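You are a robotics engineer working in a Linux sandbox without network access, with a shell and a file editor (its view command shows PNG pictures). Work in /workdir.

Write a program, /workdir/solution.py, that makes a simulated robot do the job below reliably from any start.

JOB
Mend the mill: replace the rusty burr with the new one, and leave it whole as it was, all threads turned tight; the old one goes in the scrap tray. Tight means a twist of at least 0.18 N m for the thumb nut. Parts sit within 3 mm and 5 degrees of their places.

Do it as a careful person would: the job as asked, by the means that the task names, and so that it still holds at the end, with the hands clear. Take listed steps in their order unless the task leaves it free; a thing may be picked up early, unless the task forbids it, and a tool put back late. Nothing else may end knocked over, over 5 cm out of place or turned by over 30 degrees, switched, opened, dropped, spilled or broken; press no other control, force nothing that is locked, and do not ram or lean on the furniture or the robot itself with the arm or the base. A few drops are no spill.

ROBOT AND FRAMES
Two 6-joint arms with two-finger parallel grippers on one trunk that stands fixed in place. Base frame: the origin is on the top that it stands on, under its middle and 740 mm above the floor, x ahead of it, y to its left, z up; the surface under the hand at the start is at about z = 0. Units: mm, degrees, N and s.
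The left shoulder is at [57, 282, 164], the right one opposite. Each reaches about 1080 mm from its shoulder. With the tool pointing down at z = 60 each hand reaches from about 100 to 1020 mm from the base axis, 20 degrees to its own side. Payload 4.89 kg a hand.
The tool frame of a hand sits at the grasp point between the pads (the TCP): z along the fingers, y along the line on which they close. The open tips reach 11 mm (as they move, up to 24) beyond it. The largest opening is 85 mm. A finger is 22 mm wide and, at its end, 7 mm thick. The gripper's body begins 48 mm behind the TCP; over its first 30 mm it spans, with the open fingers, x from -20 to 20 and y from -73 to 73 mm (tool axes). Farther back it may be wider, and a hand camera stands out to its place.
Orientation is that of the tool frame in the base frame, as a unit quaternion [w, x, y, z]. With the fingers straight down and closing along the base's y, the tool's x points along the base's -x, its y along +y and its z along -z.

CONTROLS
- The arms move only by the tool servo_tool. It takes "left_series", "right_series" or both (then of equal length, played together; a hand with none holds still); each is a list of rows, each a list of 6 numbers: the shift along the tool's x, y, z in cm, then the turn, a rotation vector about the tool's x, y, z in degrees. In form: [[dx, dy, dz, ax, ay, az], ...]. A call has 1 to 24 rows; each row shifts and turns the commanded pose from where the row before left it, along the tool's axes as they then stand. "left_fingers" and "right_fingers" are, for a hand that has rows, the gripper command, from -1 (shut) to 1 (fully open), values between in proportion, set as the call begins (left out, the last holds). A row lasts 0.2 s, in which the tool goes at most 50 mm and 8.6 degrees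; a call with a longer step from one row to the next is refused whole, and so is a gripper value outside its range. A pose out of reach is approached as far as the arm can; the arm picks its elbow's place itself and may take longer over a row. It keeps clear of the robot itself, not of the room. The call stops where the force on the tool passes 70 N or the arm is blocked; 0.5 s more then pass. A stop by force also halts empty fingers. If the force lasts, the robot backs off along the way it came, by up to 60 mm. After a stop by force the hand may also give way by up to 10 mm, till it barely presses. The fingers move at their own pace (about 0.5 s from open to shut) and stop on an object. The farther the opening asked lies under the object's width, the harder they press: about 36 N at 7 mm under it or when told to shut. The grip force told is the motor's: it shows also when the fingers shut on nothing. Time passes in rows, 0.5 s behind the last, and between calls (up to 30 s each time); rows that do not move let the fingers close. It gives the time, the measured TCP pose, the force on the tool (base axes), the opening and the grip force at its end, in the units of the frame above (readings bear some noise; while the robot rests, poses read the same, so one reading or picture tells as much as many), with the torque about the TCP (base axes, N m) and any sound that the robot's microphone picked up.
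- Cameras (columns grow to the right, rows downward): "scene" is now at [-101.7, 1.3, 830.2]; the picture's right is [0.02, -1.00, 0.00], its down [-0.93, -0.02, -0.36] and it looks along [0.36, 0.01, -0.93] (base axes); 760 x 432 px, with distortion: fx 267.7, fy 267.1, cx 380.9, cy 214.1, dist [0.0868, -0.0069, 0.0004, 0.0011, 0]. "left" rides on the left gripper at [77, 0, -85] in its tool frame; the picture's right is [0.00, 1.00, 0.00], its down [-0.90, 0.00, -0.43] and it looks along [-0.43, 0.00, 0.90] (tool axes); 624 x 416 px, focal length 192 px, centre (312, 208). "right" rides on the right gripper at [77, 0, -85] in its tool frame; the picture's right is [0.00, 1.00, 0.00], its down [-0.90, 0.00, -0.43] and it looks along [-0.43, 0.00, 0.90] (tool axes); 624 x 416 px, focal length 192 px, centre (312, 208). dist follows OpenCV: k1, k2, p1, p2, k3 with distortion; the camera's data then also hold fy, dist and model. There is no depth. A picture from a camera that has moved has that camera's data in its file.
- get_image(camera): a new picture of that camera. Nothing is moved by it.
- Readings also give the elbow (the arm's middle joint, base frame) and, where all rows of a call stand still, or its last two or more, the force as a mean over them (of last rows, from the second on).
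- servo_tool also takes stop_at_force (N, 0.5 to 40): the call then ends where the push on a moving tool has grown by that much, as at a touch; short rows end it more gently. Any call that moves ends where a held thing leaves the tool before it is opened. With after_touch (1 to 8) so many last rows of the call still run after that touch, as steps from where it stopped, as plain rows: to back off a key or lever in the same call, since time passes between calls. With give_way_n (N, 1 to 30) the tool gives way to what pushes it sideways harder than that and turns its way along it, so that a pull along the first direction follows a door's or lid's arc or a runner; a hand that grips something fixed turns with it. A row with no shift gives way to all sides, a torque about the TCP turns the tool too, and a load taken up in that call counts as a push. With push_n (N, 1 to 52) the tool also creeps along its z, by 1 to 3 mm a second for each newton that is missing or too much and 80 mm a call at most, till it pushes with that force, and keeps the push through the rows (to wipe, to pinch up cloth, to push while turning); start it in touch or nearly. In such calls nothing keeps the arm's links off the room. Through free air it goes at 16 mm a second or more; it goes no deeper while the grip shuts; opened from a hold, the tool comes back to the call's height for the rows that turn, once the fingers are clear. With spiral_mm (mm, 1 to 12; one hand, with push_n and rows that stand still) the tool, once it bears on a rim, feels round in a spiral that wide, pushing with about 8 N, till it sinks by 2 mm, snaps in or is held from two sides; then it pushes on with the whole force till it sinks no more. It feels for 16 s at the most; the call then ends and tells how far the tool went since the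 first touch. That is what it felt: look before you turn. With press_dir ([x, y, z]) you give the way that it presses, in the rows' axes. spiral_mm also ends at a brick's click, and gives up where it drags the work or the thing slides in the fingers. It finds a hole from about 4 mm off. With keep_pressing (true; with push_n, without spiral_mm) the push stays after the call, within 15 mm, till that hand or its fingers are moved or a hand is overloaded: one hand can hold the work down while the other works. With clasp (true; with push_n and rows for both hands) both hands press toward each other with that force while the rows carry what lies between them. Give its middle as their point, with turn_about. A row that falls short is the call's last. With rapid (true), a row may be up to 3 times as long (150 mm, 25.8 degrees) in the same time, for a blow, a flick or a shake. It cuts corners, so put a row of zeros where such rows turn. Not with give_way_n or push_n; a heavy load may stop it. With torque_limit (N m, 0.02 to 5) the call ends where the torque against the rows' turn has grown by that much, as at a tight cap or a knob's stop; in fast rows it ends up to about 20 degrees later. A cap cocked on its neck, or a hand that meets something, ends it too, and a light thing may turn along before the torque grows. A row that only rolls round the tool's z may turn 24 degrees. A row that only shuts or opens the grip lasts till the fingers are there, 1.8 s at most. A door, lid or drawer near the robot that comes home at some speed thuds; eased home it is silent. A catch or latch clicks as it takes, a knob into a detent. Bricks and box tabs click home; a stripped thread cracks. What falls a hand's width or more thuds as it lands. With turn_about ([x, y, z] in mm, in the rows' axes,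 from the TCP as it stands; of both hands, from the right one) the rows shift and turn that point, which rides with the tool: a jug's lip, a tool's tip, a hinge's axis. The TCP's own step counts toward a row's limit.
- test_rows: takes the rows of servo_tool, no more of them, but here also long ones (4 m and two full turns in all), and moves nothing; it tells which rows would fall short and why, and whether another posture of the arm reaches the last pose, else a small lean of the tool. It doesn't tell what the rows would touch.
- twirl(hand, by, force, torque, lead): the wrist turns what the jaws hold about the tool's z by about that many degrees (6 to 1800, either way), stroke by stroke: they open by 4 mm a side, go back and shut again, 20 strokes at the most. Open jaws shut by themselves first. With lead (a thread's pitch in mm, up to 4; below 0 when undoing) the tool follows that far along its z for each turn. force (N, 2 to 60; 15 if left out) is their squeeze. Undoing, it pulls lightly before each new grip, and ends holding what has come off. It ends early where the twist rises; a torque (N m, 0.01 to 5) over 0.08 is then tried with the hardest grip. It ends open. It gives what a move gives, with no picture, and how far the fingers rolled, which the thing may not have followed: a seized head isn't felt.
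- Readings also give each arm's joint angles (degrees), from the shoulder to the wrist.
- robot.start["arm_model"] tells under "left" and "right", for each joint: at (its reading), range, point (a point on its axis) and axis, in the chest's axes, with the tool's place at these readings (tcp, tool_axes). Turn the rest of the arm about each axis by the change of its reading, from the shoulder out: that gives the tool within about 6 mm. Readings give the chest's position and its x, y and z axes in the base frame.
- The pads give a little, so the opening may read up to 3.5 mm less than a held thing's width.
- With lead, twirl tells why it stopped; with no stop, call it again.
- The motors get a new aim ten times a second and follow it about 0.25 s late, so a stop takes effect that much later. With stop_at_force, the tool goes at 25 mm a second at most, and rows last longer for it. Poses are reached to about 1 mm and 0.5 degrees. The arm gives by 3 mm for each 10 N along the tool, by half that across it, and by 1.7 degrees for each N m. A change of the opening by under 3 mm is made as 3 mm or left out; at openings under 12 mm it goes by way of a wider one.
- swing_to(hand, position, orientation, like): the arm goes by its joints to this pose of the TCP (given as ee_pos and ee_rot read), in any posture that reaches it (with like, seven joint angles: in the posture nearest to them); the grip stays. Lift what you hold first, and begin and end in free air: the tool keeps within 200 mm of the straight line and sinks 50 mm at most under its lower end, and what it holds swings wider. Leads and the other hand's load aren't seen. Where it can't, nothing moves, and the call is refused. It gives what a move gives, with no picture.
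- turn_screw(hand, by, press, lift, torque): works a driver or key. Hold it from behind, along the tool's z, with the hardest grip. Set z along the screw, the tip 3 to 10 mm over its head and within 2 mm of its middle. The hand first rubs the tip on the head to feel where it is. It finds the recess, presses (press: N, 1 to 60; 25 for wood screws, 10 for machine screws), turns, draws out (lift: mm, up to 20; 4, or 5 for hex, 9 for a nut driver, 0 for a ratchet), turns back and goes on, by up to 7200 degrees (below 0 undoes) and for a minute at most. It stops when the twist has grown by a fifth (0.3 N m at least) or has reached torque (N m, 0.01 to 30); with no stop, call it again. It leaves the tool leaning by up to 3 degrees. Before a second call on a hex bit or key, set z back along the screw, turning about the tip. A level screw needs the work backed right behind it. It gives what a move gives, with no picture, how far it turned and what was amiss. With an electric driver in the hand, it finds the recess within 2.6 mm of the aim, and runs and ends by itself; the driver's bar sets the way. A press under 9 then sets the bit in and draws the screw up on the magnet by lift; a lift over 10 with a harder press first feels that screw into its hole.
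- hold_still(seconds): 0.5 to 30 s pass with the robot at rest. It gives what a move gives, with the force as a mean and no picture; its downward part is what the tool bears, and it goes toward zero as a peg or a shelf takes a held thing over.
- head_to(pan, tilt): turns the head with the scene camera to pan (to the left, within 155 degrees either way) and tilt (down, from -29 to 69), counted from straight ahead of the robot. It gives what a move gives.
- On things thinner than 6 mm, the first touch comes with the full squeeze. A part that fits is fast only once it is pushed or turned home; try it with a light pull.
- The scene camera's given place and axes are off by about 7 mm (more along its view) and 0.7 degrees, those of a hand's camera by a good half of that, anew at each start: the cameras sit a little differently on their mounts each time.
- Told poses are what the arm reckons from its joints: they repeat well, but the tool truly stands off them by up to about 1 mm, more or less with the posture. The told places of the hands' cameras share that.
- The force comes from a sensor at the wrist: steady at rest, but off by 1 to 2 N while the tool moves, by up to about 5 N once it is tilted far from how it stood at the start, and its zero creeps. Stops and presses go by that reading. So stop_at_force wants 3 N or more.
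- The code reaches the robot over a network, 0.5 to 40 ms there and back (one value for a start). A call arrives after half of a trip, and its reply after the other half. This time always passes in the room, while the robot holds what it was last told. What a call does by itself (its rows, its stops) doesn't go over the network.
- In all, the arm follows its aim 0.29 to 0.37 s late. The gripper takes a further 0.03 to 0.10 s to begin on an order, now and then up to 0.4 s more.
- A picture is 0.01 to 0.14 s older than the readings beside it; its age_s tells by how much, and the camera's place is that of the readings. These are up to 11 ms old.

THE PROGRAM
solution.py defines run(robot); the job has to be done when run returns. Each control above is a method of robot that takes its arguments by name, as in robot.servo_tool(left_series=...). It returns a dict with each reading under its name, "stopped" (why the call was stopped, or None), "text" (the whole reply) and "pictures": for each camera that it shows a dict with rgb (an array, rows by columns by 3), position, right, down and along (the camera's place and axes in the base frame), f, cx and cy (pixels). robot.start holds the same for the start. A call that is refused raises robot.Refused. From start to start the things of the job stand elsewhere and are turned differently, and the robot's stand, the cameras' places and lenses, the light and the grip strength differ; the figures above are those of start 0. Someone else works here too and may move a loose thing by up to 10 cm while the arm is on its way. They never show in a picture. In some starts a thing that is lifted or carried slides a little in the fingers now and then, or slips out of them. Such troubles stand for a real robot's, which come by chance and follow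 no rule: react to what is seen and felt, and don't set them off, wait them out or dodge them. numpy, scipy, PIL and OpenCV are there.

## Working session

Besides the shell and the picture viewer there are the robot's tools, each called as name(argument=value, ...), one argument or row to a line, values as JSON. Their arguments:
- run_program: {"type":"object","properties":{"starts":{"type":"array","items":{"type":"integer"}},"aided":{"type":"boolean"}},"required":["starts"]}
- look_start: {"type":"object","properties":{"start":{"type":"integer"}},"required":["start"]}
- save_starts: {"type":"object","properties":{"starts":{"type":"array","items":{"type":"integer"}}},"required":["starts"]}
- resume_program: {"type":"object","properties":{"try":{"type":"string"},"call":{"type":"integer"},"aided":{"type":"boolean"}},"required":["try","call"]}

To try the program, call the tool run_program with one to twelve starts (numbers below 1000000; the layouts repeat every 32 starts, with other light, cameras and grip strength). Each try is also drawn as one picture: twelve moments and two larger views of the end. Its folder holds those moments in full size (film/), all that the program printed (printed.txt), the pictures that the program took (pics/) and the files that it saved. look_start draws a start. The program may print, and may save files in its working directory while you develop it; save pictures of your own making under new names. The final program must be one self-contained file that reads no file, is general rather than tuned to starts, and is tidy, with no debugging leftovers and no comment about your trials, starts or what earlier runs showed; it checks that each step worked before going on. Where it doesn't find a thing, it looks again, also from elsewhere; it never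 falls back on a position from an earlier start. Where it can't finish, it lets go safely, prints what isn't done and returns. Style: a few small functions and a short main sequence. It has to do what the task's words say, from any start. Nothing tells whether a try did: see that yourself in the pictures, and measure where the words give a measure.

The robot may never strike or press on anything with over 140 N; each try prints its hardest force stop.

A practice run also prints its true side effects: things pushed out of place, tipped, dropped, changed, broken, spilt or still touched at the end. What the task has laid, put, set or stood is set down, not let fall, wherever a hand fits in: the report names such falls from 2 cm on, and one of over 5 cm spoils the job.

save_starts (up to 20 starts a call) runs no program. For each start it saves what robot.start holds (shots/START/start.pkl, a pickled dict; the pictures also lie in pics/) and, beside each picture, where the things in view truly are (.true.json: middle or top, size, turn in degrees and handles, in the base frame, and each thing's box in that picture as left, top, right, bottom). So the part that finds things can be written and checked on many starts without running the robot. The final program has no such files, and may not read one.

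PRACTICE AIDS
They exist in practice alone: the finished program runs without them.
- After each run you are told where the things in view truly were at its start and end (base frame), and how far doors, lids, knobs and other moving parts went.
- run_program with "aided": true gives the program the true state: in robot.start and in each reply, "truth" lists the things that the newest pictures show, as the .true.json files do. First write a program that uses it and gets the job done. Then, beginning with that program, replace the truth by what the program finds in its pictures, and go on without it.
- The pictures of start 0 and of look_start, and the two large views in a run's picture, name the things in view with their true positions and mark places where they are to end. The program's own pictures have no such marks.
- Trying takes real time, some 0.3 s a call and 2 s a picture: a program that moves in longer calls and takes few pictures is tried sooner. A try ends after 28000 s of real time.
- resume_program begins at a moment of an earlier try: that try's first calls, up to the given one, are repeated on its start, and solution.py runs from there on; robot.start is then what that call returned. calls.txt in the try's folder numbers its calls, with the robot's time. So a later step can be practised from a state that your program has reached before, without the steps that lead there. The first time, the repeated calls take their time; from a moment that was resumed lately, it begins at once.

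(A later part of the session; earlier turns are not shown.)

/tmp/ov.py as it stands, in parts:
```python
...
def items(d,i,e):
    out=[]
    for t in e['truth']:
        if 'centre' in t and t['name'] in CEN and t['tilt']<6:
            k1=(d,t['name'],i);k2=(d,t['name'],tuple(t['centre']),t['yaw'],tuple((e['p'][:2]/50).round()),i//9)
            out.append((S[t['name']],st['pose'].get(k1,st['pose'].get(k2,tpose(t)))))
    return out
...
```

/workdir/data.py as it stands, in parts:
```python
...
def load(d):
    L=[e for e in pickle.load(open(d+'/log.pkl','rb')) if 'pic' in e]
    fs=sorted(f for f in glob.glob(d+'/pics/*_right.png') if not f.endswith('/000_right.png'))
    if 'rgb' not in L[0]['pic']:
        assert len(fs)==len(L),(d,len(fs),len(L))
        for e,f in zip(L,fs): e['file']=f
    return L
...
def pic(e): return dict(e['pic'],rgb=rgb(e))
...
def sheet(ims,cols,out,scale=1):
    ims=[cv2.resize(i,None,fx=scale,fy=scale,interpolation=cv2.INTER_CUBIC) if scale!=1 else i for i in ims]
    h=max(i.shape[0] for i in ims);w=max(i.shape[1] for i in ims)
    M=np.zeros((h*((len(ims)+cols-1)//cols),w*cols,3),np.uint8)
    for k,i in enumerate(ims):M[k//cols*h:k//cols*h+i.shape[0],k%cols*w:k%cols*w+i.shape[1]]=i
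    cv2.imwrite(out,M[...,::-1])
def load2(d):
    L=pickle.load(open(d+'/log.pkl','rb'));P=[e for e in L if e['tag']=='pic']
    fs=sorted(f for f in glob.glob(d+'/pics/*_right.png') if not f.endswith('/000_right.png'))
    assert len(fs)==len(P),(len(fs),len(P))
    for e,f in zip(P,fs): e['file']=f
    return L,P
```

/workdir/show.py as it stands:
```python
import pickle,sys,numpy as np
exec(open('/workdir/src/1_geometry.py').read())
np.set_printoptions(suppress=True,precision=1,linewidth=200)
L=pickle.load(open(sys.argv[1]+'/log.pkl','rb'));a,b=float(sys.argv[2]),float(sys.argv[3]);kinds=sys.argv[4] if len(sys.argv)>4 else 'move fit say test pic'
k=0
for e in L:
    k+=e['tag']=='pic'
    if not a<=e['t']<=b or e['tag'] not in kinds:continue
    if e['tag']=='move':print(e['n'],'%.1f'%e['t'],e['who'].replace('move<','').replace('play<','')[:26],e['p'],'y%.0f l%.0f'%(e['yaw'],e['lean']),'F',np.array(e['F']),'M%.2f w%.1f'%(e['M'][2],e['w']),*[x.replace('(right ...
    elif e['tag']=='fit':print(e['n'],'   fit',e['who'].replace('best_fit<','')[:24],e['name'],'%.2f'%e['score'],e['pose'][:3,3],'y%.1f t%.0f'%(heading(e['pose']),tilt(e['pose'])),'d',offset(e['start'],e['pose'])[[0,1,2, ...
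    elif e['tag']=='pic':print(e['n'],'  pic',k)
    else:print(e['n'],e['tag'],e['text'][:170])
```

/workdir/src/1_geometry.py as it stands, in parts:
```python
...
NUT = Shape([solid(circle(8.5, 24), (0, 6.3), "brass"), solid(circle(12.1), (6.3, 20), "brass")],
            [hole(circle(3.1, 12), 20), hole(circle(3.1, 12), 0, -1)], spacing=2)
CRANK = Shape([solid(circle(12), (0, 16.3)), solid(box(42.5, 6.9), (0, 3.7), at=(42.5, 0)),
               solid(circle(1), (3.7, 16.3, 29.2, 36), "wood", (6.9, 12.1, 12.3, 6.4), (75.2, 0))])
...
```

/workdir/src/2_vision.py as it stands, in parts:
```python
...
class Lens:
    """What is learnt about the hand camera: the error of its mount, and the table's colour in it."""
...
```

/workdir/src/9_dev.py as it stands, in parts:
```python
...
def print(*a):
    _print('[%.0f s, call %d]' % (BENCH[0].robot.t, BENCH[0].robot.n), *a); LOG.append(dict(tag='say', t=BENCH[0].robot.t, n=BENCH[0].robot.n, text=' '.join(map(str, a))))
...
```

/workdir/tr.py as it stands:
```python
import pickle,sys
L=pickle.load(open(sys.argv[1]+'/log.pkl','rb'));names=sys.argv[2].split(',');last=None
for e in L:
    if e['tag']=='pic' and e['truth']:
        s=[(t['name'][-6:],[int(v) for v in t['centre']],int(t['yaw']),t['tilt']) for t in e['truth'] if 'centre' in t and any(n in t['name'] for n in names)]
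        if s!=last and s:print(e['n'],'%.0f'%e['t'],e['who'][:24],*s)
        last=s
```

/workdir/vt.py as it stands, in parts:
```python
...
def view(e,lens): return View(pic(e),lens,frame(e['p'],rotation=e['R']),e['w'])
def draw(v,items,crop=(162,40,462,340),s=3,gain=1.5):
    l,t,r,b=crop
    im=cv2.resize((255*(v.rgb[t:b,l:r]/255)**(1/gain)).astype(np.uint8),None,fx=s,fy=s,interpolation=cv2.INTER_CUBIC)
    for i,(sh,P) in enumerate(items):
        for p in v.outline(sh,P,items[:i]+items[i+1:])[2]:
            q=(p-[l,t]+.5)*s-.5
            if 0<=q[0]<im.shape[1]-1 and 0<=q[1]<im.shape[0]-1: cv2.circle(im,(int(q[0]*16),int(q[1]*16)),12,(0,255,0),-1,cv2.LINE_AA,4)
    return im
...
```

```bash
cd /workdir; echo ---5; python3 show.py runs/023_start5 150 200; python3 tr.py runs/023_start5 nut,crank | tail -8; echo ---10; python3 show.py runs/023_start10 55 120;  python3 tr.py runs/023_start10 crank | tail
```

```text
---5
70 150.6 grip<unscrew [162.6  -9.5 138.4] y-80 l0 F [2.6 0.4 0.2] M-0.01 w25.2
71 153.7 unscrew<fetch [162.3  -9.7 138.9] y205 l0 F [-0.1 -0.6  2.7] M-0.01 w25.2
72 155.2 unscrew<fetch [162.4 -10.  142.2] y205 l0 F [ 0.2  0.1 -0.5] M-0.01 w25.2
73 156.9 lift_off [162.1 -10.3 157.3] y205 l0 F [ 0.2 -0.1 -1. ] M-0.02 w24.8
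75 158.8 travel [ 262.6 -124.7  156.8] y187 l0 F [ 0.4 -0.1 -0.3] M0.00 w0.0 stopped in row 5 : the held thing left the tool
75 say Trying again: the thumb nut slipped out of the fingers.
76 160.6 back_off [ 262.7 -124.9  201.2] y187 l0 F [ 0.1  0.  -0.7] M-0.02 w0.0
77 162.1 grip<find_loose [ 262.7 -124.9  201.1] y187 l0 F [-0.1  0.1 -0.5] M-0.01 w85.0
78 163.4 travel [ 262.4 -125.1  219.6] y187 l0 F [ 0.3  0.1 -0.5] M-0.03 w85.0
79 164.6 travel [ 262.4 -125.1  219.4] y180 l0 F [ 0.1  0.  -0.8] M0.00 w85.0
80   pic 12
81 168.7 travel [ 262.5 -125.2  219.8] y65 l0 F [ 0.2  0.2 -0.7] M-0.01 w85.0
82   pic 13
83 172.9 travel [ 262.3 -124.2  219.2] y-50 l0 F [ 0.3  0.  -0.2] M-0.01 w85.0
84   pic 14
85 175.4 travel [ 262.5 -124.7  235.8] y-50 l0 F [ 0.1  0.1 -0.5] M-0.02 w85.0
86 177.4 travel [199.8  24.3 235.8] y-50 l0 F [ 0.3 -0.4 -0.2] M0.00 w85.0
87   pic 15
88 181.6 travel [199.8  24.1 235.6] y65 l0 F [ 0.2 -0.5 -0.4] M-0.01 w85.0
89   pic 16
90 185.9 travel [199.9  24.1 235.2] y180 l0 F [ 0.4  0.  -0.1] M-0.02 w85.0
91   pic 17
91    fit fit_lying<find_loose<bri thumb nut 0.49 [182.4  54.9 130.9] y29.9 t90 d [-5.4  3.4  9.9 23.4]
91    fit fit_lying<find_loose<bri thumb nut 0.51 [181.7  55.3 129.5] y209.6 t90 d [-0.7  0.3 -1.4 -0.5]
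91 say Stopped: the thumb nut lies where the hand cannot grip it. Not done: taking off a thumb nut, taking off a thumb nut, taking off the hopper, putting the rusty burr in the 
92 192.5 run [199.5  24.1 299.3] y180 l0 F [ 0.4  0.  -0.6] M-0.03 w85.0
6 9 look<survey<run (' crank', [173, 15, 164], -114, 3) ('mb nut', [215, 111, 114], -114, 0) ('mb nut', [162, -9, 114], -114, 0)
23 58 look<take<fetch (' crank', [173, 16, 164], -114, 3) ('mb nut', [215, 111, 114], -114, 0) ('mb nut', [162, -9, 114], -114, 0)
32 71 look<set_down<park (' crank', [72, -109, 18], -150, 0) ('mb nut', [215, 111, 114], -114, 0) ('mb nut', [162, -9, 114], -114, 0)
80 165 look<look_around<find_lo (' crank', [72, -109, 18], -150, 0) ('mb nut', [215, 111, 114], -114, 0) ('mb nut', [379, -148, 13], 143, 90)
---10
21 56.7 take [182.9  78.3 172.4] y103 l3 F [-0.5 -0.7 -0.2] M0.03 w41.9
22 58.1 grip<take [183.1  78.4 172.6] y103 l3 F [ 0.1 -0.1  0.4] M0.00 w23.2
23   pic 8
23    fit track<take<fetch crank 0.68 [182.1  80.1 147.4] y-76.9 t3 d [-0.7  0.3  0.   0.3]
24 60.5 lift_off [183.6  78.4 195.1] y103 l3 F [-0.8 -1.1 -2. ] M0.02 w23.2
26 62.2 travel [183.4  78.3 204.9] y103 l3 F [-0.6 -0.8 -1.9] M0.00 w23.2
27 64.1 travel [121.1 -75.6 204.6] y90 l0 F [-0.5 -0.4 -1.6] M0.00 w23.2
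28 66.5 travel [120.7 -75.6  42.9] y90 l0 F [-0.9 -1.  -0.3] M0.01 w0.0 stopped in row 8 : the held thing left the tool
28 say Trying again: the crank slipped out of the fingers.
29 68.1 back_off [120.9 -75.8  88.2] y90 l0 F [-0.6 -0.9 -0.4] M0.00 w0.0
30 69.6 travel [120.8 -75.6 200.6] y90 l0 F [-0.9 -0.6 -1.3] M0.01 w0.0
31 71.3 grip<find_loose [120.7 -75.7 200.4] y90 l0 F [-0.9 -0.7 -1.3] M0.01 w85.1
32 72.8 travel [120.6 -75.8 220. ] y90 l0 F [-0.5 -0.6 -1. ] M-0.01 w85.1
33 75.9 travel [125.2 -74.9 219.6] y180 l0 F [-0.7 -0.5 -0.4] M0.00 w85.1
34   pic 9
35 80.1 travel [125.2 -75.  219.8] y65 l0 F [-1.1 -0.2 -0.4] M0.00 w85.1
36   pic 10
37 84.3 travel [125.4 -75.1 219.6] y-50 l0 F [-1.1 -0.5 -0.2] M0.01 w85.1
38   pic 11
39 87.4 travel [ 184.7 -144.2  219.7] y-50 l0 F [-0.8 -0.5 -0.2] M0.02 w85.1
40 89.1 travel [ 184.7 -143.8  124.6] y-50 l0 F [-0.6 -0.7  0.1] M0.01 w85.1
41   pic 12
42 93.4 travel [ 184.7 -143.7  124.5] y65 l0 F [-0.9 -0.8  0. ] M0.00 w85.1
43   pic 13
44 97.7 travel [ 184.7 -143.5  124.2] y180 l0 F [-0.9 -0.9  0. ] M0.00 w85.1
45   pic 14
45    fit fit_lying<find_loose<bri crank 0.39 [206.6 -80.8   7.1] y227.1 t87 d [-10.1   2.    5.1  -7. ]
45    fit fit_lying<find_loose<bri crank 0.40 [206.4 -81.2   6.2] y222.1 t86 d [-0.2 -0.4 -0.9  0.1]
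45 say Stopped: the crank lies where the hand cannot grip it. Not done: taking off the crank, taking off a thumb nut, taking off a thumb nut, taking off the hopper, putting the 
46 112.3 grip<back_off [ 184.7 -143.5  124.2] y180 l0 F [-1.3 -0.6  0. ] M0.01 w85.1
47 113.9 back_off [ 184.2 -143.5  169.4] y180 l0 F [-0.9 -0.9 -0.6] M-0.01 w85.1
48 115.6 run [ 184.5 -143.8  300.4] y180 l0 F [-1.1 -0.6 -0.9] M-0.01 w85.1
6 10 look<survey<run (' crank', [192, 42, 164], -78, 3)
23 58 look<take<fetch (' crank', [191, 42, 164], -78, 3)
34 76 look<look_around<find_lo (' crank', [124, -117, 18], -90, 0)
```

```bash
cd /workdir && echo ---9; python3 show.py runs/023_start9 450 560;  python3 tr.py runs/023_start9 nut | awk '$2>400 && $2<700'
```

```text
---9
239 452.0 screw_on<fit_part [151.7  26.4 138.3] y-80 l0 F [-3.2  0.1  0.1] M0.01 w25.2
240 453.3 grip<screw_on [152.5  26.3 139.2] y-80 l1 F [-0.8 -0.7  0.1] M-0.02 w36.4
241 456.6 screw_on<fit_part [152.3  26.2 138.8] y205 l1 F [ 0.  -0.9 -0.1] M0.00 w36.4
242 457.9 grip<screw_on [152.7  26.3 138.4] y205 l1 F [ 0.8 -2.8  1.6] M0.01 w25.9
243 461.8 screw_on<fit_part [151.5  26.5 137.5] y-80 l0 F [-2.4 -0.2  0.4] M0.02 w25.9
244 463.0 grip<screw_on [152.5  26.4 138.4] y-80 l1 F [-0.8 -0.4  0. ] M-0.01 w36.0
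245 466.3 screw_on<fit_part [152.4  26.6 137.4] y205 l1 F [-0.8 -0.4  0.4] M0.00 w36.0
246 467.6 grip<screw_on [152.7  26.  137.3] y205 l1 F [ 0.4 -3.   1. ] M0.02 w25.2
247 471.3 screw_on<fit_part [151.6  26.5 136.8] y-80 l0 F [-2.9 -0.3  0. ] M-0.01 w25.2
248 472.6 grip<screw_on [152.5  26.4 137.7] y-80 l1 F [-0.4 -0.4  0. ] M0.00 w36.4
249 475.9 screw_on<fit_part [152.4  26.9 136.6] y205 l1 F [-0.7 -0.7  0.3] M0.00 w36.4
250 477.2 grip<screw_on [152.9  26.  136.5] y205 l1 F [ 1.1 -3.3  1.2] M-0.01 w25.9
251 481.5 screw_on<fit_part [151.5  26.5 135.9] y-80 l0 F [-3.4  0.1  0.3] M0.03 w25.9
252 482.8 grip<screw_on [152.6  26.7 136.9] y-80 l1 F [-1.  -0.4  0.2] M-0.01 w36.0
253 486.1 screw_on<fit_part [152.6  26.6 136.6] y205 l1 F [-0.6 -0.3 -0.3] M-0.01 w36.0
254 487.3 grip<screw_on [152.9  25.7 136.5] y205 l1 F [ 0.2 -2.6  0.7] M0.01 w25.2
255 490.8 screw_on<fit_part [151.5  26.3 135.7] y-80 l0 F [-3.2 -0.4  0.1] M0.02 w25.2
256 492.1 grip<screw_on [152.3  26.4 135.6] y-80 l1 F [-0.8 -0.5 -0.1] M-0.01 w36.4
257 495.4 screw_on<fit_part [152.2  26.5 135.3] y205 l0 F [-0.5 -0.5  0. ] M0.01 w36.4
258 496.7 grip<screw_on [152.6  25.9 135.3] y205 l1 F [ 1.1 -2.8  0.2] M0.00 w25.9
259 499.6 screw_on<fit_part [152.8  25.7 134.8] y14 l1 F [ 6.  -0.6  0. ] M-0.04 w25.2 stopped in row 9 : the torque grew by the amount asked
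260 501.4 grip<screw_on [152.8  25.7 134.8] y14 l1 F [-0.6 -0.6  0.1] M0.00 w36.4
261 503.6 screw_on<fit_part [151.1  25.5 132.7] y151 l1 F [-0.5 -0.6  0.3] M0.01 w36.4
262 504.9 grip<screw_on [151.1  25.5 132.9] y151 l1 F [0.4 1.1 0.3] M0.02 w25.9
263 506.0 screw_on<fit_part [151.1  25.6 132.8] y147 l1 F [-0.7 -1.3  1.5] M0.12 w25.9
264 507.1 screw_on<fit_part [151.2  25.6 132.8] y143 l0 F [-0.9 -1.6  2.2] M0.15 w25.9
265 508.2 screw_on<fit_part [151.2  25.6 132.8] y139 l1 F [-0.2 -0.7  0.5] M0.21 w25.9
266 509.3 screw_on<fit_part [151.2  25.7 132.7] y135 l1 F [-0.3 -0.7  0.1] M0.22 w25.9
267 510.4 screw_on<fit_part [151.2  25.7 132.5] y131 l1 F [-0.4 -0.7  0.1] M0.18 w25.9
268 511.5 screw_on<fit_part [151.2  25.8 132.3] y127 l1 F [ 0.2 -0.1  0. ] M0.11 w25.6
269 512.6 screw_on<fit_part [151.6  25.3 132.3] y123 l1 F [1.2 1.2 0.1] M0.09 w25.6
270 514.5 screw_on<fit_part [151.6  25.3 132.4] y119 l1 F [0.2 0.3 0.2] M-0.06 w25.2
271 515.6 screw_on<fit_part [151.6  25.3 132.5] y115 l1 F [ 0.3 -0.1 -0.3] M0.27 w25.2
272 516.7 screw_on<fit_part [151.6  25.4 132.5] y111 l1 F [-0.4  0.5  0.2] M0.32 w25.2
273 518.9 grip<release [151.5  25.4 133.4] y111 l1 F [-0.6 -0.5 -0.1] M0.01 w42.0
274 520.4 release [150.8  25.5 178.2] y111 l1 F [-0.6 -0.6 -0.1] M-0.02 w42.0
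275   pic 36
275    fit track<check_seated<fit_p mill 0.70 [181.4  85.6   0. ] y-116.2 t0 d [ 0.3 -0.3 -0.  -0.4]
275    fit track<check_seated<fit_p thumb nut 0.67 [151.8  26.2 104. ] y-41.3 t0 d [-0.4 -0.2  0.  -0.1]
277 525.1 travel [151.   25.2 208.2] y111 l1 F [-0.6 -0.6 -0.4] M-0.02 w42.0
278 529.8 travel [261.6 238.6 206.3] y-27 l20 F [-1.6  0.   0.3] M0.05 w42.0
279 530.9 travel [261.7 237.9 240.4] y-27 l20 F [-0.8  0.4 -0.3] M-0.01 w42.0
280 532.0 travel [265.7 236.4 240.1] y-28 l20 F [-1.3  0.2 -0.1] M0.03 w42.0
281 534.3 travel [265.3 236.4  70.8] y-28 l20 F [-0.9  0.3  0.5] M0.02 w42.0
282   pic 37
282    fit track<approach<fetch thumb nut 0.68 [284.1 227.1   0. ] y149.9 t0 d [ 0.1  0.1  0.  -0.1]
283 536.5 take [268.4 235.3  63.7] y-28 l20 F [-1.1  0.2  0.5] M0.03 w42.0
284 539.0 take [279.6 228.7  28.3] y-28 l20 F [-1.1  0.2  0.2] M0.04 w42.0
285 540.3 grip<take [279.5 228.8  28.4] y-27 l20 F [-1.1  0.4  0.5] M0.04 w25.6
286   pic 38
286    fit track<take<fetch thumb nut 0.71 [284.6 227.    0. ] y149.8 t0 d [ 0.8  0.5  0.  -0.1]
287 543.0 lift_off [279.4 228.9  43.4] y-28 l20 F [-1.1  0.1 -0.5] M0.02 w25.6
289 544.9 travel [279.3 228.9  46.1] y-28 l20 F [-1.4  0.2 -0.7] M0.02 w25.6
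290 546.0 travel [296.1 226.4  46.5] y-30 l20 F [-1.2 -0.3 -0.3] M0.05 w25.6
291 547.9 set_down [295.6 226.8  28.1] y-30 l20 F [-0.8 -0.2  1.1] M0.03 w25.6 stopped in row 7 : the force on the tool changed by as much as was asked
292 549.2 grip<release [295.6 226.8  28.1] y-30 l20 F [-0.9 -0.1  0.6] M0.04 w42.4
293 550.9 release [282.  234.2  70.4] y-30 l20 F [-1.3  0.1 -0.3] M0.02 w42.4
294   pic 39
294    fit track<set_down<fetch thumb nut 0.68 [300.1 224.6   0. ] y147.2 t0 d [-0.5 -0.2  0.  -0. ]
296 554.9 travel [285.2 237.7  70.5] y-42 l20 F [-1.2 -0.5  0.2] M0.06 w42.4
297   pic 40
297    fit track<approach<fetch thumb nut 0.62 [300.2 224.5   0. ] y147.2 t0 d [ 0.1 -0.1  0.  -0.1]
298 557.2 take [287.1 236.5  63.7] y-42 l20 F [-1.1 -0.2  0.5] M0.08 w42.4
299 559.7 take [296.4 228.1  28.1] y-42 l20 F [-1.1 -0.3  0.7] M0.08 w42.4
220 414 look<take<fetch ('mb nut', [285, 226, 10], 129, 0) ('mb nut', [255, -43, 10], -118, 0)
225 420 look<hover<insert ('mb nut', [285, 226, 10], 129, 0) ('mb nut', [152, 25, 133], -114, 0)
275 520 look<check_seated<fit_pa ('mb nut', [285, 226, 10], 129, 0) ('mb nut', [152, 25, 114], -142, 0)
286 540 look<take<fetch ('mb nut', [285, 226, 10], 130, 0) ('mb nut', [152, 25, 114], -142, 0)
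294 551 look<set_down<fetch ('mb nut', [301, 224, 10], 127, 0) ('mb nut', [152, 25, 114], -142, 0)
309 572 look<set_down<fetch ('mb nut', [301, 224, 10], 139, 0) ('mb nut', [152, 25, 114], -142, 0)
316 581 look<take<fetch ('mb nut', [302, 225, 10], 138, 1) ('mb nut', [152, 25, 114], -142, 0)
324 591 look<set_down<fetch ('mb nut', [301, 225, 10], 144, 0) ('mb nut', [152, 25, 114], -142, 0)
332 602 look<take<fetch ('mb nut', [302, 226, 10], 144, 0) ('mb nut', [152, 25, 114], -142, 0)
340 613 look<set_down<fetch ('mb nut', [302, 225, 10], 166, 0) ('mb nut', [152, 25, 114], -142, 0)
348 624 look<take<fetch ('mb nut', [304, 226, 10], 168, 1) ('mb nut', [152, 25, 114], -142, 0)
356 635 look<set_down<fetch ('mb nut', [302, 226, 10], -167, 0) ('mb nut', [152, 25, 114], -142, 0)
```

```bash
cd /workdir && cat vt.py; ls runs/023_start5 runs/023_start5/pics | head -50
```

```text
import pickle,glob,time,sys
exec(''.join(open(f).read() for f in sorted(glob.glob('/workdir/src/[1-8]_*.py'))))
from data import load,load2,pic,rgb,true,sheet
SH={'mill body':BODY,'red hopper':HOPPER,'thumb nut':NUT,'new burr':burr_shape('steel'),'rusty burr':burr_shape('rust'),'mill crank':CRANK,'maple block':BLOCK,'scrap tray':TRAY,'cone shaft':SHAFT}
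CEN={'cone shaft':(0,0,112.5),'mill body':(0,0,57.5),'red hopper':(0,0,21),'thumb nut':(0,0,10),'new burr':(0,0,11),'rusty burr':(0,0,11),'mill crank':(37.5,0,18),'maple block':(0,0,10),'scrap tray':(0,0,14)}
def tpose(t):
    R=frame(yaw=t['yaw'])@turn(y=t['tilt'] if t['name']=='mill crank' and t['tilt']<6 else 0)
    P=frame(t['centre'])@R@frame(-np.array(CEN[t['name']],float))
    if t['tilt']==0:P[2,3]=t['foot_top_z'][0]
    if t['name']=='cone shaft':P[2,3]=0
    return P
def view(e,lens): return View(pic(e),lens,frame(e['p'],rotation=e['R']),e['w'])
def draw(v,items,crop=(162,40,462,340),s=3,gain=1.5):
    l,t,r,b=crop
    im=cv2.resize((255*(v.rgb[t:b,l:r]/255)**(1/gain)).astype(np.uint8),None,fx=s,fy=s,interpolation=cv2.INTER_CUBIC)
    for i,(sh,P) in enumerate(items):
        for p in v.outline(sh,P,items[:i]+items[i+1:])[2]:
            q=(p-[l,t]+.5)*s-.5
            if 0<=q[0]<im.shape[1]-1 and 0<=q[1]<im.shape[0]-1: cv2.circle(im,(int(q[0]*16),int(q[1]*16)),12,(0,255,0),-1,cv2.LINE_AA,4)
    return im
np.set_printoptions(suppress=True,linewidth=200)
runs/023_start5:
calls.txt
film
film.png
log.pkl
pics
printed.txt
solution.py

runs/023_start5/pics:
000_left.json
000_left.png
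000_right.json
000_right.png
000_scene.json
000_scene.png
007_right.json
007_right.png
010_right.json
010_right.png
013_right.json
013_right.png
015_right.json
015_right.png
018_right.json
018_right.png
020_right.json
020_right.png
024_right.json
024_right.png
029_right.json
029_right.png
040_right.json
040_right.png
044_right.json
044_right.png
049_right.json
049_right.png
100_right.json
100_right.png
103_right.json
103_right.png
105_right.json
105_right.png
108_right.json
108_right.png
111_right.json
111_right.png
113_right.json
113_right.png
```

```bash
cd /workdir && echo ---7; python3 show.py runs/023_start7 395 530 | cut -c1-190 | grep -v "grip<screw_on"; python3 tr.py runs/023_start7 nut,body | awk '$2>380 && $2<800'
```

```text
---7
216 395.7 take [ 119.2 -118.3   67.1] y60 l0 F [-0.3  0.   0.4] M0.02 w42.5
217 398.2 take [ 119.  -118.2   28.4] y60 l0 F [0.2 0.2 0.4] M0.03 w42.5
218 399.7 grip<take [ 119.2 -118.1   28.6] y60 l0 F [0.1 0.3 0. ] M0.02 w25.1
219   pic 34
219    fit track<take<fetch thumb nut 0.66 [ 119.1 -118.2   -0. ] y0.7 t0 d [ 0.   0.2 -0.   0.4]
220 401.8 lift_off [ 118.8 -117.5   43.3] y60 l0 F [-0.4 -0.1 -0.9] M0.00 w25.1
221 403.3 travel [ 119.2 -118.6  161.1] y60 l0 F [-0.6  0.2 -1.2] M0.00 w25.1
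222 404.7 travel [136.2 -18.3 160.2] y76 l0 F [-0.5 -0.2 -0.5] M0.02 w25.1
223 405.8 travel [136.5 -19.2 151.2] y76 l0 F [ 0.1  0.  -0.3] M0.01 w25.1
224   pic 35
224    fit track<hover<insert mill 0.69 [152.8  45.6   0. ] y-103.8 t0 d [0.1 1.1 0.  0.1]
224    fit measure_hold<hover<inser thumb nut 0.70 [136.4 -19.4 123. ] y16.4 t0 d [-0.   0.   0.4  0.4]
225 407.7 insert [137.1 -17.8 150.6] y76 l0 F [-0.3  0.  -0.5] M0.01 w25.1
226 409.1 insert [136.8 -18.3 141.3] y76 l0 F [-0.4 -0.2 -0.4] M0.01 w25.1 stopped in row 4 : the force on the tool changed by as much as was asked
227 425.0 insert<fit_part [134.7 -26.9 137.8] y76 l1 F [-6.9  7.2  9.4] M-0.01 w25.1 the right tool went since the first touch: [-2.0, -7.9, -0.6]
229 428.8 screw_on<fit_part [136.  -28.9 134.1] y205 l0 F [-0.1  0.2  0.2] M0.01 w36.0
231 433.9 screw_on<fit_part [134.7 -27.3 133.8] y-80 l0 F [-3.2  7.9  0. ] M0.03 w25.7
233 438.9 screw_on<fit_part [136.  -29.  138.5] y205 l1 F [-0.3  0.2 -0.4] M0.01 w36.3
235 443.6 screw_on<fit_part [135.  -27.7 138.1] y-80 l0 F [-3.4  4.4  0.1] M0.03 w25.7
237 448.6 screw_on<fit_part [135.8 -28.8 137.4] y205 l0 F [-0.4  0.1  0. ] M0.01 w35.6
239 453.8 screw_on<fit_part [135.1 -27.8 137.1] y-80 l1 F [-3.   4.1  0.1] M0.03 w25.7
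241 458.8 screw_on<fit_part [136.  -28.9 136.8] y205 l0 F [-0.4  0.4  0.3] M0.01 w36.3
243 463.9 screw_on<fit_part [135.  -27.8 136.3] y-80 l0 F [-3.4  4.4  0. ] M0.03 w25.7
245 468.9 screw_on<fit_part [136.1 -29.  136.1] y205 l0 F [-0.3  0.2  0.3] M0.01 w35.6
247 474.4 screw_on<fit_part [135.2 -27.9 135.3] y-80 l0 F [-3.3  3.4 -0.2] M0.03 w25.1
249 479.4 screw_on<fit_part [135.9 -28.5 136.1] y205 l0 F [-0.7  0.2 -0.2] M-0.01 w36.3
251 485.0 screw_on<fit_part [134.9 -28.  135.3] y-80 l0 F [-4.   3.7  0.1] M0.04 w26.0
253 489.9 screw_on<fit_part [135.7 -28.6 135. ] y205 l0 F [0.  0.2 0.2] M0.01 w36.0
255 495.5 screw_on<fit_part [135.  -28.4 134.2] y-80 l0 F [-4.   3.3  0.3] M0.03 w25.1
257 500.5 screw_on<fit_part [135.6 -29.  134. ] y205 l0 F [0.2 0.4 0.2] M0.01 w36.3
259 504.6 screw_on<fit_part [134.7 -28.8 133.8] y34 l0 F [0.1 0.6 0.1] M-0.11 w26.0 stopped in row 8 : the torque grew by the amount asked
261 507.9 screw_on<fit_part [134.9 -28.8 132.5] y151 l0 F [-0.2  0.3  0. ] M0.00 w36.0
263 510.2 screw_on<fit_part [135.  -28.6 132.7] y147 l0 F [0.7 1.4 0.1] M0.20 w26.0
264 511.3 screw_on<fit_part [135.  -28.5 132.7] y143 l0 F [-0.2 -0.3  1.5] M0.25 w26.0
265 512.4 screw_on<fit_part [135.  -28.5 132.5] y139 l0 F [0.5 0.6 0.2] M0.25 w26.0
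266 514.4 screw_on<fit_part [135.  -28.5 132.3] y135 l0 F [ 0.1 -0.2 -1. ] M0.10 w25.7
267 515.6 screw_on<fit_part [134.9 -28.4 132.3] y131 l0 F [ 0.5  1.6 -1.9] M0.10 w25.1
268 516.7 screw_on<fit_part [134.9 -28.3 132.3] y127 l0 F [ 0.3  1.2 -2.9] M0.29 w25.1
269 518.9 grip<release [135.2 -28.7 133. ] y127 l0 F [-0.3  0.2  0.1] M0.01 w41.9
270 520.3 release [134.7 -29.  178.4] y127 l0 F [ 0.   0.3 -0.1] M0.02 w41.9
271   pic 36
271    fit track<check_seated<fit_p mill 0.30 [148.1  42.3   0. ] y-100.5 t0 d [-4.7 -3.3 -0.   3.3]
271 say Trying again: the thumb nut does not sit right.
272 522.7 grip<back_off [134.7 -28.9 178.3] y127 l0 F [ 0.2  0.4 -0.3] M0.01 w49.9
273 524.2 back_off [134.7 -28.8 223.6] y127 l0 F [-0.6  0.5  0. ] M0.01 w49.9
274 525.4 grip<find_loose [134.7 -28.8 223.5] y127 l0 F [-0.6  0.5  0. ] M0.00 w85.2
275 528.2 travel [136.9 -18.5 223.5] y181 l0 F [0.  0.  0.2] M0.02 w85.2
276 529.3 travel [136.7 -18.4 220.4] y181 l0 F [0.1 0.2 0.6] M0.03 w85.2
277   pic 37
219 400 look<take<fetch ('l body', [152, 44, 58], -104, 0) ('mb nut', [240, 196, 10], -75, 0) ('mb nut', [119, -119, 10], -12, 0)
224 406 look<hover<insert ('l body', [152, 44, 58], -104, 0) ('mb nut', [240, 196, 10], -75, 0) ('mb nut', [136, -20, 133], 3, 0)
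271 520 look<check_seated<fit_pa ('l body', [145, 37, 58], -99, 0) ('mb nut', [240, 196, 10], -75, 0) ('mb nut', [135, -28, 114], -8, 0)
334 655 look<hover<insert ('l body', [146, 36, 58], -99, 0) ('mb nut', [240, 196, 10], -75, 0) ('mb nut', [137, -17, 133], -11, 6)
337 659 look<hover<insert ('l body', [146, 36, 58], -99, 0) ('mb nut', [240, 196, 10], -75, 0) ('mb nut', [136, -22, 131], -7, 6)
340 662 look<hover<insert ('l body', [146, 36, 58], -99, 0) ('mb nut', [240, 196, 10], -75, 0) ('mb nut', [135, -25, 130], -6, 5)
346 675 look<hover<insert ('l body', [146, 36, 58], -99, 0) ('mb nut', [240, 196, 10], -75, 0) ('mb nut', [135, -26, 130], -5, 1)
352 688 look<hover<insert ('l body', [145, 36, 58], -99, 0) ('mb nut', [240, 196, 10], -75, 0) ('mb nut', [135, -26, 131], -4, 1)
364 710 look<set_down<park ('l body', [145, 36, 58], -99, 0) ('mb nut', [240, 196, 10], -75, 0) ('mb nut', [104, -103, 10], -20, 0)
400 781 look<hover<insert ('l body', [145, 36, 58], -99, 0) ('mb nut', [240, 196, 10], -75, 0) ('mb nut', [135, -28, 133], 0, 0)
```

```bash
cd /workdir && for s in 0 1 2 3 4 6 7 8 9 11; do echo "--- $s"; python3 show.py runs/023_start$s 0 2000 move | grep -E "insert" | grep -E "stopped|first touch" | cut -c1-175 | sed 's/stopped in row . : the force on the tool changed by as much as was asked/STOP/; s/the right tool went since the first touch/SPIRAL/'; done
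```

```text
--- 0
183 346.6 insert [187.1  31.7 122.8] y94 l1 F [-0.6 -0.3 -1.1] M-0.01 w46.1 STOP
184 350.4 insert<fit_part [188.2  31.2 115.1] y94 l0 F [-0.3  0.4 -0.8] M-0.01 w46.1 SPIRAL: [0.7, -0.3, -7.3] stopped in row 2 : it sank an
207 381.7 insert [187.9  31.1 137.7] y94 l0 F [-0.1 -0.1 -0.9] M-0.02 w60.1 STOP
227 404.7 insert [192.8 -33.4 142.9] y94 l0 F [-0.8  0.   0.1] M-0.01 w25.2 STOP
228 410.4 insert<fit_part [193.4 -34.3 138.8] y94 l0 F [-1.5 -0.6  1.2] M-0.03 w25.2 SPIRAL: [0.1, -0.3, -0.3] stopped in row 2 : it sank an
287 530.1 insert [183.   96.8 142.4] y95 l0 F [-0.2  0.   0.3] M-0.02 w26.0 STOP
288 536.3 insert<fit_part [183.8  96.3 138.8] y95 l1 F [-0.9  0.   1. ] M-0.01 w26.0 SPIRAL: [1.1, -0.3, -3.5] stopped in row 2 : it sank an
367 686.6 insert [188.2  33.8 171.9] y94 l1 F [-0.9 -1.3  1.4] M-0.02 w23.2 STOP
--- 1
182 349.8 insert [120.1  51.5 121.1] y90 l1 F [ 0.2 -0.3 -2.7] M-0.01 w46.1 STOP
183 354.9 insert<fit_part [120.5  50.7 114.1] y89 l1 F [-0.6  1.5 -2. ] M0.00 w46.1 SPIRAL: [0.5, -0.8, 0.2] stopped in row 2 : it sank and 
206 389.0 insert [120.1  50.6 137.8] y89 l0 F [-0.5 -0.7 -1.7] M0.01 w60.0 STOP
225 412.3 insert [119.1 -14.8 138.9] y88 l0 F [-0.8 -0.7  0.5] M0.00 w26.0 STOP
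286 533.4 insert [120.6 118.1 140.9] y88 l0 F [-1.4 -2.4 -0.8] M-0.01 w26.0 STOP
347 653.3 insert [119.9  51.4 172.4] y90 l1 F [ 0.6 -0.9  0.6] M-0.02 w23.1 STOP
--- 2
183 350.2 insert [236.5  72.7 123.4] y100 l1 F [ 1.2  0.8 -1.6] M-0.01 w46.0 STOP
184 356.7 insert<fit_part [235.8  71.4 115.5] y99 l0 F [0.9 1.3 0.2] M0.01 w46.0 SPIRAL: [-0.3, -0.6, -0.4] stopped in row 2 : it sank and b
206 387.9 insert [236.4  72.  139.4] y99 l0 F [ 0.4  0.8 -1.4] M0.01 w60.1 STOP
225 411.2 insert [246.1   7.1 139. ] y99 l1 F [0.6 1.5 1.1] M0.00 w25.3 STOP
286 528.4 insert [225.8 137.5 138.6] y99 l1 F [0.3 2.  0. ] M0.01 w24.9 STOP
385 721.9 insert [235.7  72.9 171.6] y100 l0 F [1.2 0.8 1.5] M0.03 w23.1 STOP
--- 3
184 359.9 insert [210.5  69.3 123.9] y40 l0 F [ 0.1 -0.2 -1.7] M0.03 w46.1 STOP
185 364.4 insert<fit_part [208.9  68.5 116.1] y40 l0 F [ 0.   0.4 -1.6] M0.03 w46.1 SPIRAL: [-1.1, -0.6, -7.5] stopped in row 2 : it sank an
208 396.2 insert [210.2  69.9 138.7] y40 l0 F [-0.2 -0.1 -2.3] M0.02 w59.9 STOP
227 418.4 insert [160.8  27.8 142.3] y40 l0 F [-0.6  0.   0. ] M0.01 w25.2 STOP
228 423.5 insert<fit_part [159.7  27.1 138. ] y40 l0 F [ 0.7 -0.2  0.8] M0.01 w25.2 SPIRAL: [-0.7, -0.5, -3.7] stopped in row 2 : it sank an
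288 539.9 insert [259.2 112.1 138.8] y41 l0 F [-0.5 -0.2  0.5] M0.01 w25.2 STOP
350 664.9 insert [212.9  71.8 172.9] y45 l0 F [-0.8 -0.2  1.2] M0.03 w23.2 STOP
--- 4
184 344.3 insert [207.3  41.7 123.6] y105 l0 F [ 0.  -0.5 -2.5] M0.02 w46.0 STOP
185 347.7 insert<fit_part [208.4  40.6 115.3] y104 l0 F [-0.3 -0.3 -2.8] M0.02 w46.0 SPIRAL: [0.8, -1.0, -7.8] stopped in row 2 : it sank an
207 378.8 insert [208.6  42.3 138.7] y104 l0 F [ 0.3 -0.7 -2.2] M0.03 w60.0 STOP
226 401.7 insert [224.3 -21.2 143.5] y105 l0 F [ 0.4 -2.8 -0.4] M0.02 w25.2 STOP
227 408.8 insert<fit_part [224.1 -23.  139.3] y105 l1 F [ 1.5 -0.7  0. ] M0.03 w25.2 SPIRAL: [-0.2, -1.8, -4.1] stopped in row 2 : it sank a
283 517.8 insert [192.1 105.2 139.4] y104 l0 F [ 0.9 -1.  -0.5] M0.02 w25.2 STOP
352 648.4 insert [208.   42.2 171.7] y103 l1 F [-0.1 -1.6  0.5] M0.02 w23.2 STOP
--- 6
206 354.0 insert [202.4 133.3 114.8] y91 l2 F [-0.8 -0.3 -1.1] M0.01 w46.1 STOP
228 385.1 insert [202.1 132.7 137. ] y91 l1 F [-1.1 -0.3 -0.8] M0.06 w60.0 stopped in row 10 : the force on the tool changed by as much as was asked
247 407.8 insert [203.   69.  142.9] y91 l1 F [-0.4 -0.7  0.6] M0.01 w26.1 STOP
248 413.5 insert<fit_part [202.6  67.8 138.7] y91 l0 F [-0.1 -1.2  0.6] M0.04 w26.1 SPIRAL: [-0.3, -1.0, -3.8] stopped in row 2 : it sank an
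306 528.3 insert [201.3 199.4 138.4] y91 l0 F [-0.2 -0.1  1. ] M-0.01 w25.5 STOP
416 727.8 insert [202.6 136.  172.1] y94 l0 F [-1.1 -0.4  0.7] M0.02 w23.2 STOP
--- 7
183 348.9 insert [151.9  47.3 124.5] y77 l0 F [ 0.2 -0.1 -1.1] M0.01 w45.9 STOP
184 353.3 insert<fit_part [153.   45.5 116.1] y76 l1 F [-0.4 -0.3  0.9] M0.00 w45.9 SPIRAL: [1.1, -1.7, -8.0] stopped in row 2 : it sank and
207 386.6 insert [152.6  45.4 137.9] y75 l0 F [-0.2  0.  -1.2] M0.02 w60.1 STOP
226 409.1 insert [136.8 -18.3 141.3] y76 l0 F [-0.4 -0.2 -0.4] M0.01 w25.1 STOP
227 425.0 insert<fit_part [134.7 -26.9 137.8] y76 l1 F [-6.9  7.2  9.4] M-0.01 w25.1 SPIRAL: [-2.0, -7.9, -0.6]
342 666.1 insert [136.2 -26.5 143. ] y82 l3 F [-0.2  0.6  0.8] M0.02 w26.0 STOP
343 673.0 insert<fit_part [135.3 -30.4 137.6] y82 l2 F [0.7 0.  1.4] M0.04 w26.0 SPIRAL: [-0.7, -3.8, -5.5] stopped in row 2 : it sank and b
348 679.3 insert [136.1 -27.1 142.4] y82 l3 F [-0.2  0.7  0.9] M0.03 w26.0 STOP
349 685.6 insert<fit_part [135.1 -30.1 137.3] y82 l2 F [-0.3  0.8  1.3] M0.03 w26.0 SPIRAL: [-1.1, -3.0, -5.0] stopped in row 2 : it sank an
354 691.6 insert [135.4 -27.1 142.4] y82 l3 F [-0.1  0.4  1.4] M0.02 w25.7 STOP
355 698.5 insert<fit_part [134.8 -29.7 137.2] y81 l2 F [ 0.5 -0.3  1.6] M0.04 w25.7 SPIRAL: [-0.7, -2.6, -5.1] stopped in row 2 : it sank an
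402 785.4 insert [134.9 -27.2 139.1] y81 l0 F [-0.1  0.   1.1] M-0.04 w25.1 STOP
460 901.8 insert [155.8 101.7 140.8] y81 l0 F [ 0.3 -0.4  0.4] M0.03 w25.1 STOP
556 1147.8 insert [145.6  37.7 172.3] y82 l0 F [-0.9 -0.4  1.4] M0.02 w23.2 STOP
--- 8
184 345.0 insert [271.6 159.6 121.3] y90 l2 F [ 0.2 -0.3 -1.4] M0.03 w46.0 STOP
185 350.3 insert<fit_part [272.1 158.5 114.3] y89 l1 F [-0.4  1.3  1.3] M0.06 w46.0 SPIRAL: [0.4, -0.6, 0.2] stopped in row 2 : it sank and 
207 382.2 insert [271.9 158.1 139. ] y89 l0 F [ 0.   0.  -0.8] M0.07 w60.0 stopped in row 10 : the force on the tool changed by as much as was asked
226 404.7 insert [271.5  93.  142.6] y90 l0 F [-0.6 -0.4  1. ] M0.04 w25.5 STOP
227 409.5 insert<fit_part [270.4  92.8 138.5] y90 l0 F [-0.7  0.4  1.2] M0.05 w25.5 SPIRAL: [-0.8, -0.3, -3.7] stopped in row 2 : it sank an
287 520.7 insert [273.3 223.6 139.4] y88 l1 F [0.2 0.4 1.5] M0.02 w25.8 STOP
349 648.7 insert [272.1 157.7 171.8] y92 l0 F [-0.8 -0.1  1.6] M0.02 w23.2 STOP
--- 9
184 362.6 insert [181.4  89.1 124.5] y64 l1 F [-0.7 -0.7 -1. ] M0.02 w46.0 STOP
185 367.2 insert<fit_part [182.1  86.5 116.3] y64 l1 F [-0.6 -0.9 -1. ] M0.02 w46.0 SPIRAL: [0.7, -2.8, -8.1] stopped in row 2 : it sank and
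208 400.6 insert [181.3  85.4 150.2] y64 l0 F [-0.5 -1.  -1.2] M0.02 w60.0 STOP
227 424.1 insert [152.5  26.8 140.8] y64 l0 F [-0.3 -2.1 -0.5] M0.00 w25.9 STOP
--- 11
319 599.2 insert [169.6  30.3 121.6] y73 l2 F [-0.4 -0.3 -1.2] M0.02 w46.0 STOP
320 603.4 insert<fit_part [170.6  29.9 114. ] y72 l0 F [-0.5 -0.8 -1.3] M0.02 w46.0 SPIRAL: [0.8, -0.9, -7.7] stopped in row 2 : it sank and
388 792.1 insert [169.9  26.7 121.1] y72 l1 F [-0.6  0.6 -2.1] M0.00 w46.3 STOP
389 797.8 insert<fit_part [170.6  29.1 115.3] y72 l3 F [ 0.  -0.1 -1.8] M-0.01 w46.0 SPIRAL: [0.5, 1.9, -5.7] stopped in row 2 : it sank and
412 834.1 insert [170.6  30.5 139.3] y73 l1 F [-0.2 -0.1 -2.2] M0.01 w60.1 STOP
431 859.6 insert [150.8 -32.8 139.8] y73 l1 F [-0.9 -0.3  1.8] M0.01 w25.2 STOP
491 977.7 insert [190.4  91.6 141.9] y73 l1 F [-0.9 -0.1  0.3] M-0.03 w25.5 STOP
492 983.0 insert<fit_part [191.1  92.4 138.9] y73 l1 F [-0.8 -0.1  0.3] M-0.01 w25.5 SPIRAL: [0.9, 0.7, -0.3] stopped in row 2 : it sank and
646 1331.0 insert [169.9  30.2 172.1] y74 l1 F [-0.3 -1.2  1.4] M-0.01 w23.1 STOP
```

```bash
cd /workdir && cat > st.py <<'E'
import pickle,sys,glob,collections,numpy as np
S=collections.defaultdict(list)
for r in sys.argv[1:]:
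    for e in pickle.load(open(r+'/log.pkl','rb')):
        if e['tag']=='fit':S[(e['who'].replace('best_fit<','').rsplit('<',1)[0],e['name'])].append(e['score'])
for k,v in sorted(S.items()):
    v=np.sort(v);print(k,len(v),np.round(v[:4],2),'med %.2f'%np.median(v))
E
python3 st.py runs/023_start*; cat data.py
```

```text
('align_shaft<run', 'shaft') 17 [0.3  0.31 0.32 0.33] med 0.35
('find_stack<survey', 'block') 47 [0.12 0.12 0.14 0.14] med 0.32
('find_stack<survey', 'hopper') 48 [0.06 0.06 0.07 0.07] med 0.11
('find_stack<survey', 'mill') 48 [0.02 0.02 0.02 0.03] med 0.06
('find_stack<survey', 'new burr') 47 [0.01 0.01 0.02 0.02] med 0.11
('find_stack<survey', 'scrap tray') 12 [0.37 0.38 0.4  0.4 ] med 0.47
('fit_crank<bring', 'crank') 28 [0.43 0.44 0.44 0.45] med 0.53
('fit_lying<find_loose', 'crank') 13 [0.16 0.16 0.39 0.4 ] med 0.61
('fit_lying<find_loose', 'new burr') 8 [0.13 0.14 0.18 0.21] med 0.23
('fit_lying<find_loose', 'thumb nut') 34 [0.36 0.4  0.4  0.41] med 0.66
('fit_standing<find_stack', 'block') 47 [0.11 0.12 0.13 0.13] med 0.27
('fit_standing<find_stack', 'hopper') 48 [0.06 0.06 0.06 0.06] med 0.11
('fit_standing<find_stack', 'scrap tray') 12 [0.36 0.38 0.39 0.4 ] med 0.46
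('measure_hold<hover', 'crank') 9 [0.58 0.58 0.6  0.63] med 0.68
('measure_hold<hover', 'hopper') 20 [0.55 0.56 0.57 0.58] med 0.72
('measure_hold<hover', 'new burr') 24 [0.35 0.44 0.47 0.47] med 0.55
('measure_hold<hover', 'thumb nut') 25 [0.43 0.46 0.5  0.5 ] med 0.61
('survey<run', 'crank') 12 [0.45 0.46 0.5  0.52] med 0.64
('survey<run', 'hopper') 48 [0.32 0.36 0.37 0.38] med 0.49
('track<approach', 'crank') 44 [0.1  0.51 0.52 0.52] med 0.66
('track<approach', 'hopper') 20 [0.52 0.54 0.55 0.56] med 0.75
('track<approach', 'mill') 72 [0.52 0.55 0.56 0.56] med 0.69
('track<approach', 'new burr') 16 [0.45 0.46 0.47 0.48] med 0.52
('track<approach', 'rusty burr') 10 [0.64 0.68 0.7  0.73] med 0.79
('track<approach', 'thumb nut') 77 [0.36 0.37 0.38 0.38] med 0.64
('track<check_seated', 'hopper') 10 [0.5  0.52 0.55 0.66] med 0.74
('track<check_seated', 'mill') 41 [0.3  0.46 0.49 0.52] med 0.66
('track<check_seated', 'new burr') 11 [0.57 0.58 0.6  0.61] med 0.74
('track<check_seated', 'thumb nut') 19 [0.4  0.42 0.43 0.44] med 0.57
('track<discard', 'scrap tray') 10 [0.38 0.4  0.41 0.41] med 0.48
('track<hover', 'mill') 78 [0.43 0.46 0.46 0.47] med 0.64
('track<look_from_both_sides', 'mill') 45 [0.49 0.5  0.5  0.5 ] med 0.54
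('track<set_down', 'crank') 13 [0.64 0.65 0.66 0.67] med 0.72
('track<set_down', 'hopper') 10 [0.56 0.56 0.58 0.66] med 0.71
('track<set_down', 'rusty burr') 10 [0.56 0.62 0.63 0.66] med 0.69
('track<set_down', 'thumb nut') 53 [0.43 0.43 0.49 0.51] med 0.66
('track<survey', 'hopper') 12 [0.51 0.52 0.56 0.57] med 0.69
('track<take', 'crank') 43 [0.44 0.45 0.47 0.48] med 0.59
('track<take', 'hopper') 20 [0.47 0.51 0.54 0.55] med 0.67
('track<take', 'new burr') 11 [0.35 0.39 0.41 0.46] med 0.47
('track<take', 'rusty burr') 10 [0.52 0.52 0.56 0.57] med 0.69
('track<take', 'thumb nut') 75 [0.27 0.28 0.31 0.31] med 0.61
import pickle,glob,numpy as np,cv2
def load(d):
    L=[e for e in pickle.load(open(d+'/log.pkl','rb')) if 'pic' in e]
    fs=sorted(f for f in glob.glob(d+'/pics/*_right.png') if not f.endswith('/000_right.png'))
    if 'rgb' not in L[0]['pic']:
        assert len(fs)==len(L),(d,len(fs),len(L))
        for e,f in zip(L,fs): e['file']=f
    return L
def rgb(e):
    return e['pic']['rgb'] if 'rgb' in e['pic'] else cv2.imread(e['file'])[...,::-1].copy()
def pic(e): return dict(e['pic'],rgb=rgb(e))
def true(e,name): return [t for t in e['truth'] if t['name']==name and 'centre' in t]
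def sheet(ims,cols,out,scale=1):
    ims=[cv2.resize(i,None,fx=scale,fy=scale,interpolation=cv2.INTER_CUBIC) if scale!=1 else i for i in ims]
    h=max(i.shape[0] for i in ims);w=max(i.shape[1] for i in ims)
    M=np.zeros((h*((len(ims)+cols-1)//cols),w*cols,3),np.uint8)
    for k,i in enumerate(ims):M[k//cols*h:k//cols*h+i.shape[0],k%cols*w:k%cols*w+i.shape[1]]=i
    cv2.imwrite(out,M[...,::-1])
def load2(d):
    L=pickle.load(open(d+'/log.pkl','rb'));P=[e for e in L if e['tag']=='pic']
    fs=sorted(f for f in glob.glob(d+'/pics/*_right.png') if not f.endswith('/000_right.png'))
    assert len(fs)==len(P),(len(fs),len(P))
    for e,f in zip(P,fs): e['file']=f
    return L,P
```

```bash
cd /workdir && cat > t1.py <<'E'
from vt import *
ims=[]
for run,idx,sh in (('runs/023_start5',[11,12,13,14,15,16],NUT),('runs/023_start10',[8,9,10,11,12,13],CRANK)):
    L,P=load2(run)
    lens=Lens(pic(P[0]));lens.correction=P[-1]['corr']
    f=[e for e in L if e['tag']=='fit' and 'fit_lying' in e['who']][-1]
    for i in idx:
        v=view(P[i],lens); ims.append(draw(v,[(sh,f['pose'])],crop=(62,0,562,360),s=1))
sheet(ims,3,'pics/t1.png')
E
python3 t1.py; python3 show.py runs/023_start9 398 410 | cut -c1-250
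```

```text
207 398.3 insert [181.1  86.  175.5] y64 l0 F [-0.6 -0.8 -1.5] M0.01 w60.0
208 400.6 insert [181.3  85.4 150.2] y64 l0 F [-0.5 -1.  -1.2] M0.02 w60.0 stopped in row 9 : the force on the tool changed by as much as was asked
209 401.9 grip<release [181.3  85.4 150.2] y64 l0 F [-0.8 -1.   0.7] M0.01 w78.5
210 403.6 release [180.5  85.3 194.9] y64 l0 F [-0.3 -0.6 -0.1] M-0.02 w78.5
211   pic 32
211    fit track<check_seated<fit_p mill 0.66 [180.9  85.2   0. ] y-116.2 t0 d [0.2 0.1 0.  0. ]
211    fit track<check_seated<fit_p hopper 0.78 [181.   85.4 100. ] y-116.2 t0 d [0.1 0.2 0.  0. ]
214 406.3 travel [254.4 -42.3 194.5] y60 l0 F [-0.6 -1.   0. ] M-0.01 w42.4
215 408.2 travel [254.7 -41.8  74.2] y60 l1 F [-0.3 -0.8  0.5] M0.02 w42.4
216   pic 33
216    fit track<approach<fetch thumb nut 0.67 [254.9 -42.3  -0. ] y-89.8 t0 d [0.  0.1 0.  0.1]
217 409.9 take [254.9 -41.7  67. ] y60 l1 F [-0.4 -0.8  0.3] M0.00 w42.4
```

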